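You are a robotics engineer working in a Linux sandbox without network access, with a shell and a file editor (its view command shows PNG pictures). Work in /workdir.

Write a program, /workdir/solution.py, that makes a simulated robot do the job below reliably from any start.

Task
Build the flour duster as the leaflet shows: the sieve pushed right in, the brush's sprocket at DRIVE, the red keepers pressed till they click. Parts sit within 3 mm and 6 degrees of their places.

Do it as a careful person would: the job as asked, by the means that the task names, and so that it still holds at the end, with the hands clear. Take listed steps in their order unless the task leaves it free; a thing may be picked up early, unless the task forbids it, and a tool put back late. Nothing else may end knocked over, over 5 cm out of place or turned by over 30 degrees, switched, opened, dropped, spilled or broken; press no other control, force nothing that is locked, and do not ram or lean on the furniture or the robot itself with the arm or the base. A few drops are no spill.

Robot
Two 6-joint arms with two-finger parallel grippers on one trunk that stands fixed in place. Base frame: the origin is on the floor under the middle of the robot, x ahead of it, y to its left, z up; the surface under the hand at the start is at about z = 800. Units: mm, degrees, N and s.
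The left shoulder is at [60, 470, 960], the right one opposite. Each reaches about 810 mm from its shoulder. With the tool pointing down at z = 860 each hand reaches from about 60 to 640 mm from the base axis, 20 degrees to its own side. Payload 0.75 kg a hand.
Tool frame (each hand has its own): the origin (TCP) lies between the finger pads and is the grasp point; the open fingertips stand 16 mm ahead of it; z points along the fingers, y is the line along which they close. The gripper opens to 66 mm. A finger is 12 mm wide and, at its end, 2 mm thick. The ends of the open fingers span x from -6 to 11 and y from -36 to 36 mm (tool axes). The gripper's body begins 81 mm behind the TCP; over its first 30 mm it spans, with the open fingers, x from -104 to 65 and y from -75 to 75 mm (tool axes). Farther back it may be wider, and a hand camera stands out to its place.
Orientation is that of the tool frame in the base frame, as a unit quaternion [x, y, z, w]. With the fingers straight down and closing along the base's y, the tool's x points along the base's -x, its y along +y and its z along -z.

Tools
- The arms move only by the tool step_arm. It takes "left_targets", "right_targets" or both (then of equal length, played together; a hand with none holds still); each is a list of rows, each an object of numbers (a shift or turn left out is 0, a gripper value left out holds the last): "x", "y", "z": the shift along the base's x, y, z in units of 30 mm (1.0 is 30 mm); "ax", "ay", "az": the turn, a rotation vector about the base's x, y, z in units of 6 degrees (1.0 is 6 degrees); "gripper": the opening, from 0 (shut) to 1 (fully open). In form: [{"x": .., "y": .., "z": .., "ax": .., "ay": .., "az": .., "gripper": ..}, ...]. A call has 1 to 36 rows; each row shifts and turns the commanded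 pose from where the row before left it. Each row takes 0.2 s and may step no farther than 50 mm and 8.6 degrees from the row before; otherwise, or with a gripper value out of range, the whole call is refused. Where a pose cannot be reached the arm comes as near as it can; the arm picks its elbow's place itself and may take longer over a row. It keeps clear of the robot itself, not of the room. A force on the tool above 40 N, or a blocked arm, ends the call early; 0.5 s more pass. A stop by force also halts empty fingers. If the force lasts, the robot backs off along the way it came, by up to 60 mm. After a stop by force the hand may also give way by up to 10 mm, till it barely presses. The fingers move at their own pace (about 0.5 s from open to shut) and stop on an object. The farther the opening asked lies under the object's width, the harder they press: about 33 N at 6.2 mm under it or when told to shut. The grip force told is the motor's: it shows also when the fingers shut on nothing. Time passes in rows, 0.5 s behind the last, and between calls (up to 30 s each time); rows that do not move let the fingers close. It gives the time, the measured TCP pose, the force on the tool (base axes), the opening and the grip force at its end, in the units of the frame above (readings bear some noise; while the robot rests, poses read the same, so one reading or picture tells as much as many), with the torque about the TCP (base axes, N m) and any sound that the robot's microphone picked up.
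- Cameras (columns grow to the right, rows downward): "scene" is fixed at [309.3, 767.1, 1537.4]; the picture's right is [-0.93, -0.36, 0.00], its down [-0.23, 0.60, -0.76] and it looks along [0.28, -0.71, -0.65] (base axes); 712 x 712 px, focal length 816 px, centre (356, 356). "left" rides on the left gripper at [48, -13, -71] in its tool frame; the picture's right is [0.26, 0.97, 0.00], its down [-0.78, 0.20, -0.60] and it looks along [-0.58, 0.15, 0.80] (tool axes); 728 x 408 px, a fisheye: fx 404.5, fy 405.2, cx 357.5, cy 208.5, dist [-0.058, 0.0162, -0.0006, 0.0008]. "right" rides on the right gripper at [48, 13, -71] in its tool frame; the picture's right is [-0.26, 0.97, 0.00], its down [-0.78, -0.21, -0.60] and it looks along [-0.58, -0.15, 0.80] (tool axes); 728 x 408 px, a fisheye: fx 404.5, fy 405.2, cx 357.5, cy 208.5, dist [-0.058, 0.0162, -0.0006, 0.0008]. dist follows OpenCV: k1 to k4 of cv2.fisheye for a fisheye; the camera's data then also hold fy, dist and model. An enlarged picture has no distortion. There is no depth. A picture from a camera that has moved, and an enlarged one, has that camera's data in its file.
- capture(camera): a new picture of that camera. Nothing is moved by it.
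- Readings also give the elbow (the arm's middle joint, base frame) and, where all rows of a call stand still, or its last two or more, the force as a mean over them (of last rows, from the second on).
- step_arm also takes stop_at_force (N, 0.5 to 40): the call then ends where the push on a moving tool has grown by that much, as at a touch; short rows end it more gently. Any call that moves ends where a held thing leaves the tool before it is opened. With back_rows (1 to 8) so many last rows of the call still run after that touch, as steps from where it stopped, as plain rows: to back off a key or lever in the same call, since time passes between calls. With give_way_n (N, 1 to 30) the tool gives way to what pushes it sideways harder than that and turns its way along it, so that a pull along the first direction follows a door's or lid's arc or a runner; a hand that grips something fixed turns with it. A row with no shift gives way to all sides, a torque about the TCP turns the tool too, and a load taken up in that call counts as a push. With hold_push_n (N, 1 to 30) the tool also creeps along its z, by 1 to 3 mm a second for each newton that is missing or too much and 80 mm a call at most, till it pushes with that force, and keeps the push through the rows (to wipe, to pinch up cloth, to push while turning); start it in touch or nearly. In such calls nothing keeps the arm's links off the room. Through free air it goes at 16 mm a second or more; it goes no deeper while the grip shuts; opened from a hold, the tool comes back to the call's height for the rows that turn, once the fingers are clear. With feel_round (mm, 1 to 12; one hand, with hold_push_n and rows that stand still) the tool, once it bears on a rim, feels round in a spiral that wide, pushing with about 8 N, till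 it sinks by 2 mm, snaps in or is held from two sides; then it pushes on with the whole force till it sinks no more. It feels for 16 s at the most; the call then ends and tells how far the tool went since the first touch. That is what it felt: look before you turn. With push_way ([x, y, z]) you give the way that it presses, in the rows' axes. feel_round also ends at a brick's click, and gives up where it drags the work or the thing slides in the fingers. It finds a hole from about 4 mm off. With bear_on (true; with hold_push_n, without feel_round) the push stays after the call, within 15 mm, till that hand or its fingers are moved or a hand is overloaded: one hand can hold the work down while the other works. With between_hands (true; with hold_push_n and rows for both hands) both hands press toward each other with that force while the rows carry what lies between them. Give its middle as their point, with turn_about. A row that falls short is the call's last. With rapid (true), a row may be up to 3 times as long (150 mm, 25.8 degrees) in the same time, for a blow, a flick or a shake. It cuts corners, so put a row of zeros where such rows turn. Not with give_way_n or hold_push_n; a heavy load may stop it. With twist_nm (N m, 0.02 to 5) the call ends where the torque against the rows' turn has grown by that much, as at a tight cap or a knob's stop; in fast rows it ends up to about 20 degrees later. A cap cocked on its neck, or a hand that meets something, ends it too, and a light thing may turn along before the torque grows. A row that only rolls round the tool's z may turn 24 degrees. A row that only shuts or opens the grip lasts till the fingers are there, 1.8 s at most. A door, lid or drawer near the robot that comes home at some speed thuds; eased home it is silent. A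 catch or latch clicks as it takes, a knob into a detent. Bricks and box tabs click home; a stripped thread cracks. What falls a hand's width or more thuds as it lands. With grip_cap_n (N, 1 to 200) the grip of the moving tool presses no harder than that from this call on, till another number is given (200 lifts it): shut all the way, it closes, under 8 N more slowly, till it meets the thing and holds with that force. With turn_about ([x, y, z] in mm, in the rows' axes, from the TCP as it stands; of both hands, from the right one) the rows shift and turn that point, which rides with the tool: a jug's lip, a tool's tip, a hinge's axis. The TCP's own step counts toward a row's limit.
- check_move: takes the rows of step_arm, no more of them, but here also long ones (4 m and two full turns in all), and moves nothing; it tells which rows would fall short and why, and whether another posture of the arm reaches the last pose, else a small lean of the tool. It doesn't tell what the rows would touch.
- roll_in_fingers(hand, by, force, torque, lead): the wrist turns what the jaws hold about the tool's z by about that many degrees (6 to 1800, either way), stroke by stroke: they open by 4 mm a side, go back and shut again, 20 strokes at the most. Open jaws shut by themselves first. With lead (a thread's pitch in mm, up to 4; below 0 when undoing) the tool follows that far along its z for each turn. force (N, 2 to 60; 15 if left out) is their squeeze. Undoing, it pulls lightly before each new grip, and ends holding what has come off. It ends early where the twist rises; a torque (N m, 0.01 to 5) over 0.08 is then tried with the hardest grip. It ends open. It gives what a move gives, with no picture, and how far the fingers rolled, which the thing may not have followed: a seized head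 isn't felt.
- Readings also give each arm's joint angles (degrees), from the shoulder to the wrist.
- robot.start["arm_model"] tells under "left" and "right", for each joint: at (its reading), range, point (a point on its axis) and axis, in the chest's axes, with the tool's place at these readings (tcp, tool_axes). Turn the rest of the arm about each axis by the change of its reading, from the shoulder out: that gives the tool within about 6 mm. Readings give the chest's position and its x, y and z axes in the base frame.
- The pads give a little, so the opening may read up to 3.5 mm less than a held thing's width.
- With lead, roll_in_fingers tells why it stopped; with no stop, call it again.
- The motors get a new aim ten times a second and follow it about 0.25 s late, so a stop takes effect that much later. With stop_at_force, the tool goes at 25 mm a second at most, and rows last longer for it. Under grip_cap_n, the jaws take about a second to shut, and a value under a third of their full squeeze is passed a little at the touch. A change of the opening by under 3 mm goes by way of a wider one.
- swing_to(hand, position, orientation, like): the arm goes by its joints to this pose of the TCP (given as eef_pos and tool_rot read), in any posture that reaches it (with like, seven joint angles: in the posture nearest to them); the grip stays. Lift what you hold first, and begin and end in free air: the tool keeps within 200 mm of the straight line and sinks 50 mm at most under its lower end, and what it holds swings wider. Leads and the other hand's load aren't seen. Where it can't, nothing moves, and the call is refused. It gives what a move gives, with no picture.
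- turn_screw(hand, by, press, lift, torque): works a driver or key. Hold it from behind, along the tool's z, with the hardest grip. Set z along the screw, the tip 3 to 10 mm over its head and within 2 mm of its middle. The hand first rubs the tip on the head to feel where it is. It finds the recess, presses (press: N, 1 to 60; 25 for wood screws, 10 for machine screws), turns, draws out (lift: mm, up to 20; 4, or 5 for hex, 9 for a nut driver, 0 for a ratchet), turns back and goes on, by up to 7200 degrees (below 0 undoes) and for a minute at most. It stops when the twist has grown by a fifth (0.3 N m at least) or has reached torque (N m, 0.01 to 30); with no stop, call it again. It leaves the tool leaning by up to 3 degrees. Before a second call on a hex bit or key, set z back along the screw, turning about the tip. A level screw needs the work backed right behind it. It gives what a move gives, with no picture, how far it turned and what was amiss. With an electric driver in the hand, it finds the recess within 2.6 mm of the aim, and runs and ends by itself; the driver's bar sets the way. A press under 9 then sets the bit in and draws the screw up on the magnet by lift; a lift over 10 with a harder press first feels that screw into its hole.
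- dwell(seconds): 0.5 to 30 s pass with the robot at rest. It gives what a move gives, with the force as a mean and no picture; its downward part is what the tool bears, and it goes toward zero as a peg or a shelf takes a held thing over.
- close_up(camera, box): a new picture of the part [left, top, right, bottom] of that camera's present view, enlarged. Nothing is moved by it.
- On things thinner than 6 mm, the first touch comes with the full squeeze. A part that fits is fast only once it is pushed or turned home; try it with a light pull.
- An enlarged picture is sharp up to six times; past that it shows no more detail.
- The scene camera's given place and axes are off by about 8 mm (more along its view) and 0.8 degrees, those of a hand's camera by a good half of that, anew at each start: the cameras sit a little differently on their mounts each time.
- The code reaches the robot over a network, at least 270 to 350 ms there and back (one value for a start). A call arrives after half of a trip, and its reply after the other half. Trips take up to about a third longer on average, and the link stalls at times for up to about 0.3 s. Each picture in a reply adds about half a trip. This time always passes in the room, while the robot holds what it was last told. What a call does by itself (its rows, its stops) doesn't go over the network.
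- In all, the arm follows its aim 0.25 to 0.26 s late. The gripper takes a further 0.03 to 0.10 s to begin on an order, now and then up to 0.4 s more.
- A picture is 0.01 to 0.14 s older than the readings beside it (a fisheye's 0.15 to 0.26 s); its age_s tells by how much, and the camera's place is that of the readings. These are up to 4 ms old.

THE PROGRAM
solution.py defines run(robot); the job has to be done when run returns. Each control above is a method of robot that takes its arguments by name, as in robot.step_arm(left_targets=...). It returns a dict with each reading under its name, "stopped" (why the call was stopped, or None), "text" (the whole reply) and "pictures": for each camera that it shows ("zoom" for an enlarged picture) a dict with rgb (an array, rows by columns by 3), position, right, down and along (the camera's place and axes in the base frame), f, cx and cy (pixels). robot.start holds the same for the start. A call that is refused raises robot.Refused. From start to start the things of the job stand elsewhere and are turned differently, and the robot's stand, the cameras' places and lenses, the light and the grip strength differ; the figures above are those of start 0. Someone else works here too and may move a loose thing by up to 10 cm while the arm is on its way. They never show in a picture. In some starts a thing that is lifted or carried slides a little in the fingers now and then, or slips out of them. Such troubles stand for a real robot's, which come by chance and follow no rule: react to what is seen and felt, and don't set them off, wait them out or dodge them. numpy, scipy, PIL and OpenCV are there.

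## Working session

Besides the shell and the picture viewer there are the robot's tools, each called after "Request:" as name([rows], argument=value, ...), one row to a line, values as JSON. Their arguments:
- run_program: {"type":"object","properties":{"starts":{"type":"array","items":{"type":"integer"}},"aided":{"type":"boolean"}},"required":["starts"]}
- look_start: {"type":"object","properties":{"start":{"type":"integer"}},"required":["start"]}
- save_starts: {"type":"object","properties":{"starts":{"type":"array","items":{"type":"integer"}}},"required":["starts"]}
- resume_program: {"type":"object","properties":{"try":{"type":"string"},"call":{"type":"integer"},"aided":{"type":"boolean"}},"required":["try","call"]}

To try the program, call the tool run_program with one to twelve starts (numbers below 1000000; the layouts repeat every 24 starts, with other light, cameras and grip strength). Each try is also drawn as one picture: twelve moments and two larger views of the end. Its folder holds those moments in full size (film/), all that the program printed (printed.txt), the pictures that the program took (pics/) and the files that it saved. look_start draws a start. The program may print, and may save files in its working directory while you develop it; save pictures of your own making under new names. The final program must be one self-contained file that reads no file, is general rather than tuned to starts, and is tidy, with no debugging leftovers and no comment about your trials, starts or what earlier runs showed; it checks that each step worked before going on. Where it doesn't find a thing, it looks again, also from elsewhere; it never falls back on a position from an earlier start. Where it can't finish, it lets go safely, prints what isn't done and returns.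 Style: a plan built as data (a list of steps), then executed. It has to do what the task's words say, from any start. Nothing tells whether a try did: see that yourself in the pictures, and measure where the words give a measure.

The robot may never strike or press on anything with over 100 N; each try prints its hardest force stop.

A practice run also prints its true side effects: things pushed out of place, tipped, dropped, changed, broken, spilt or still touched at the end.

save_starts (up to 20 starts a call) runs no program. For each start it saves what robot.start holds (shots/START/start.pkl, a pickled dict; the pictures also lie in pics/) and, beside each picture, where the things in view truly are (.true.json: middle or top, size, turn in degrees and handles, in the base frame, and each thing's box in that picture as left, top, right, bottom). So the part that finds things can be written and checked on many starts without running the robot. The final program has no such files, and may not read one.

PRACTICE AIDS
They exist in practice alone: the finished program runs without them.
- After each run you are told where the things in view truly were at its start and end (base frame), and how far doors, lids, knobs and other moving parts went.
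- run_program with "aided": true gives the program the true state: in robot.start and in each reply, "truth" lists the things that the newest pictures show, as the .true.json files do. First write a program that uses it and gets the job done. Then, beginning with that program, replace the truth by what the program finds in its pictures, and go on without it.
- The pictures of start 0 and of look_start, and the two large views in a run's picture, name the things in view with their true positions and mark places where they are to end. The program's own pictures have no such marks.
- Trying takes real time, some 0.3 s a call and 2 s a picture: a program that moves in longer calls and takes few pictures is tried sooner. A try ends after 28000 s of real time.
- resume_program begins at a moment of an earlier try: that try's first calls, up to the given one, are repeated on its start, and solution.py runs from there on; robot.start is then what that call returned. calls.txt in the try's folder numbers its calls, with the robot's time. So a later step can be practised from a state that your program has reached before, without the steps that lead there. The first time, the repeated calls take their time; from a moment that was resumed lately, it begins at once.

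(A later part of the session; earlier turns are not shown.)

View /workdir/v/a.png

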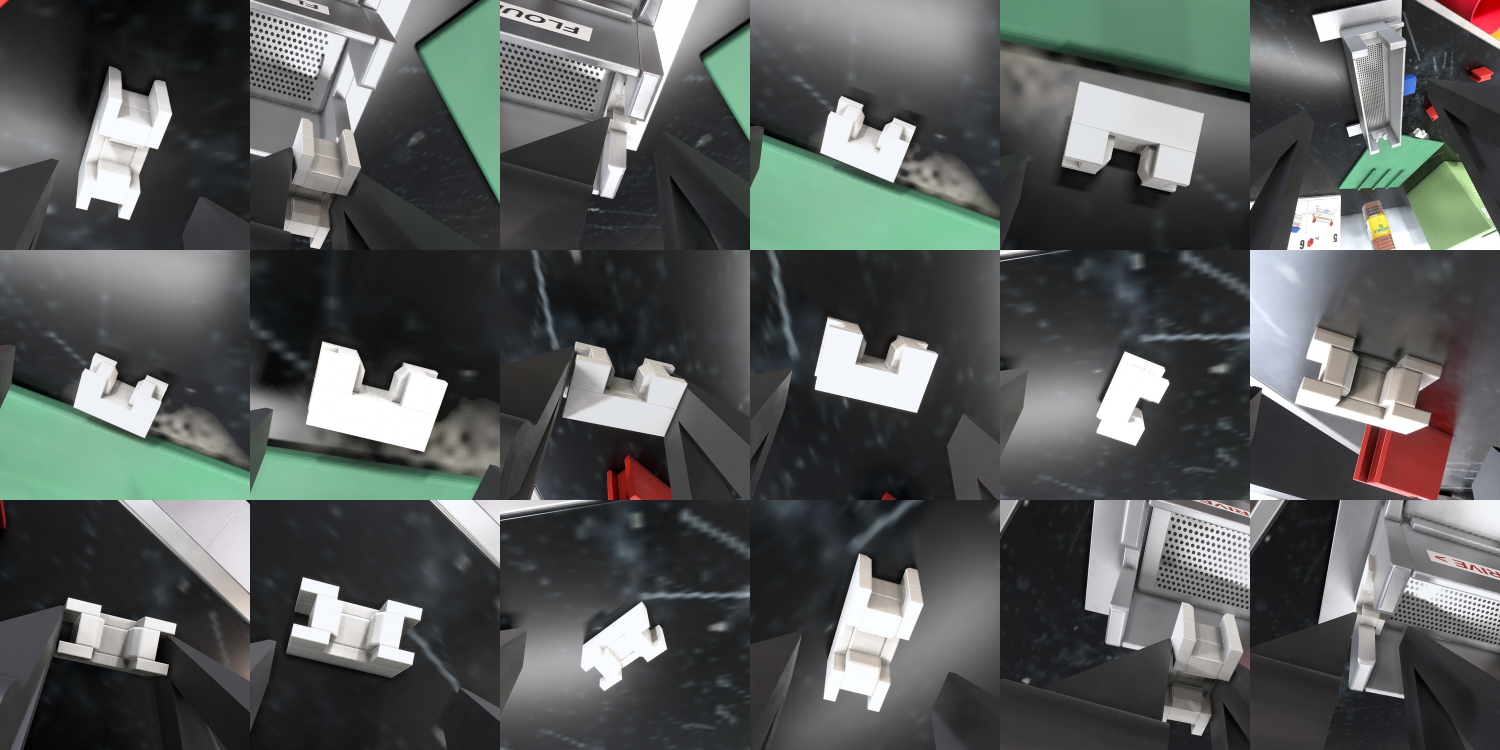

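View /workdir/v/b.png

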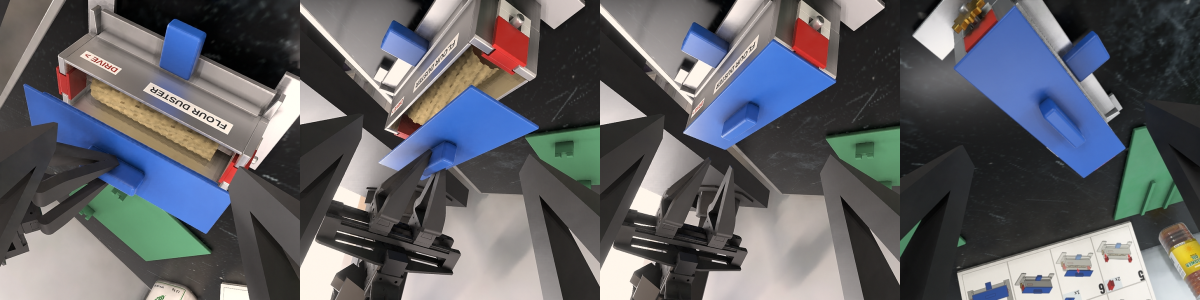

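```bash
cd /workdir; cmp solution.py runs/059_start171/solution.py && echo "same as tested"; grep -n "print(\|#" solution.py | cut -c1-150; grep -n -i "trial\b.*#\|debug\|todo\|earlier run\|start [0-9]" solution.py; tail -42 solution.py | head -20
```

```text
same as tested
18:# ---------------------------------------------------------------- geometry
103:# ---------------------------------------------------------------- solids
219:# ---------------------------------------------------------------- the hand and the parts
367:# ---------------------------------------------------------------- pictures and model fitting
754:# ---------------------------------------------------------------- cameras and arms
1006:# ---------------------------------------------------------------- what is where, and how the hands get there
1068:    # ---- room to move
1201:    # ---- seeing
1322:    # ---- calibration
1425:# ---------------------------------------------------------------- handling the parts
1427:# seat: the part's pose in the trough. out: the way back out of it, in the trough's axes. The part is measured at
1428:# hover, lined up at ready, has entered after the places of inside and is pushed on to home: these are offsets from
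1429:# the seat; what is laid in is not pushed. slack: how well it must be lined up. spare: how much the fingers
1430:# open to let go. watched: from how many sides the other hand's camera looks on; with none, the hand's own does.
1455:    # ---- choosing grips and places
1593:    # ---- taking and setting down
1762:    # ---- bringing the trough within reach
1881:    # ---- fitting
2189:# ---------------------------------------------------------------- the plan
2225:            print('%s: %s' % (name, trouble))
2235:            print('Not done: ' + ', '.join(name for name, _ in PLAN[done:]))
2237:    print('The flour duster is built.')
KEEPERS_IN = [Fitting(KEEPER, shift(x, 0, 60.5), Z, (-x / 4, 0, 82), Z * 32, [Z * 14], Z * -5, (0.4, 0.4, 4), 6, 0)
              for x in (-94, 94)]
LID_ON = Fitting(LID, shift(0, 0, 80), Z, Z * 38, Z * 20, [Z * 9], Z * 0, (0.7, 0.6, 5), 12, 2)
FITTINGS = [SIEVE_IN, *BEARINGS_IN, BRUSH_IN, *KEEPERS_IN, LID_ON]

PLAN = [
    ('align the left camera', lambda job: job.align_camera(job.left)),
    ('align the right camera', lambda job: job.align_camera(job.right)),
    ('measure the arms', lambda job: job.measure_arms()),
    ('find the parts', lambda job: job.find_parts()),
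    ('bring the trough within reach', lambda job: job.bring_trough()),
    ('push the sieve in', lambda job: job.fit(SIEVE_IN)),
    ('seat the bearing opposite DRIVE', lambda job: job.fit(BEARINGS_IN[0])),
    ('seat the bearing at DRIVE', lambda job: job.fit(BEARINGS_IN[1])),
    ('lay the brush in', lambda job: job.fit(BRUSH_IN)),
    ('click in the keeper opposite DRIVE', lambda job: job.fit(KEEPERS_IN[0])),
    ('click in the keeper at DRIVE', lambda job: job.fit(KEEPERS_IN[1])),
    ('check that the sieve is still right in', lambda job: job.fit(SIEVE_IN)),
    ('put the lid on', lambda job: job.secure(KEEPERS_IN, LID_ON)),
    ('take the hands away', lambda job: job.stand_clear()),
```

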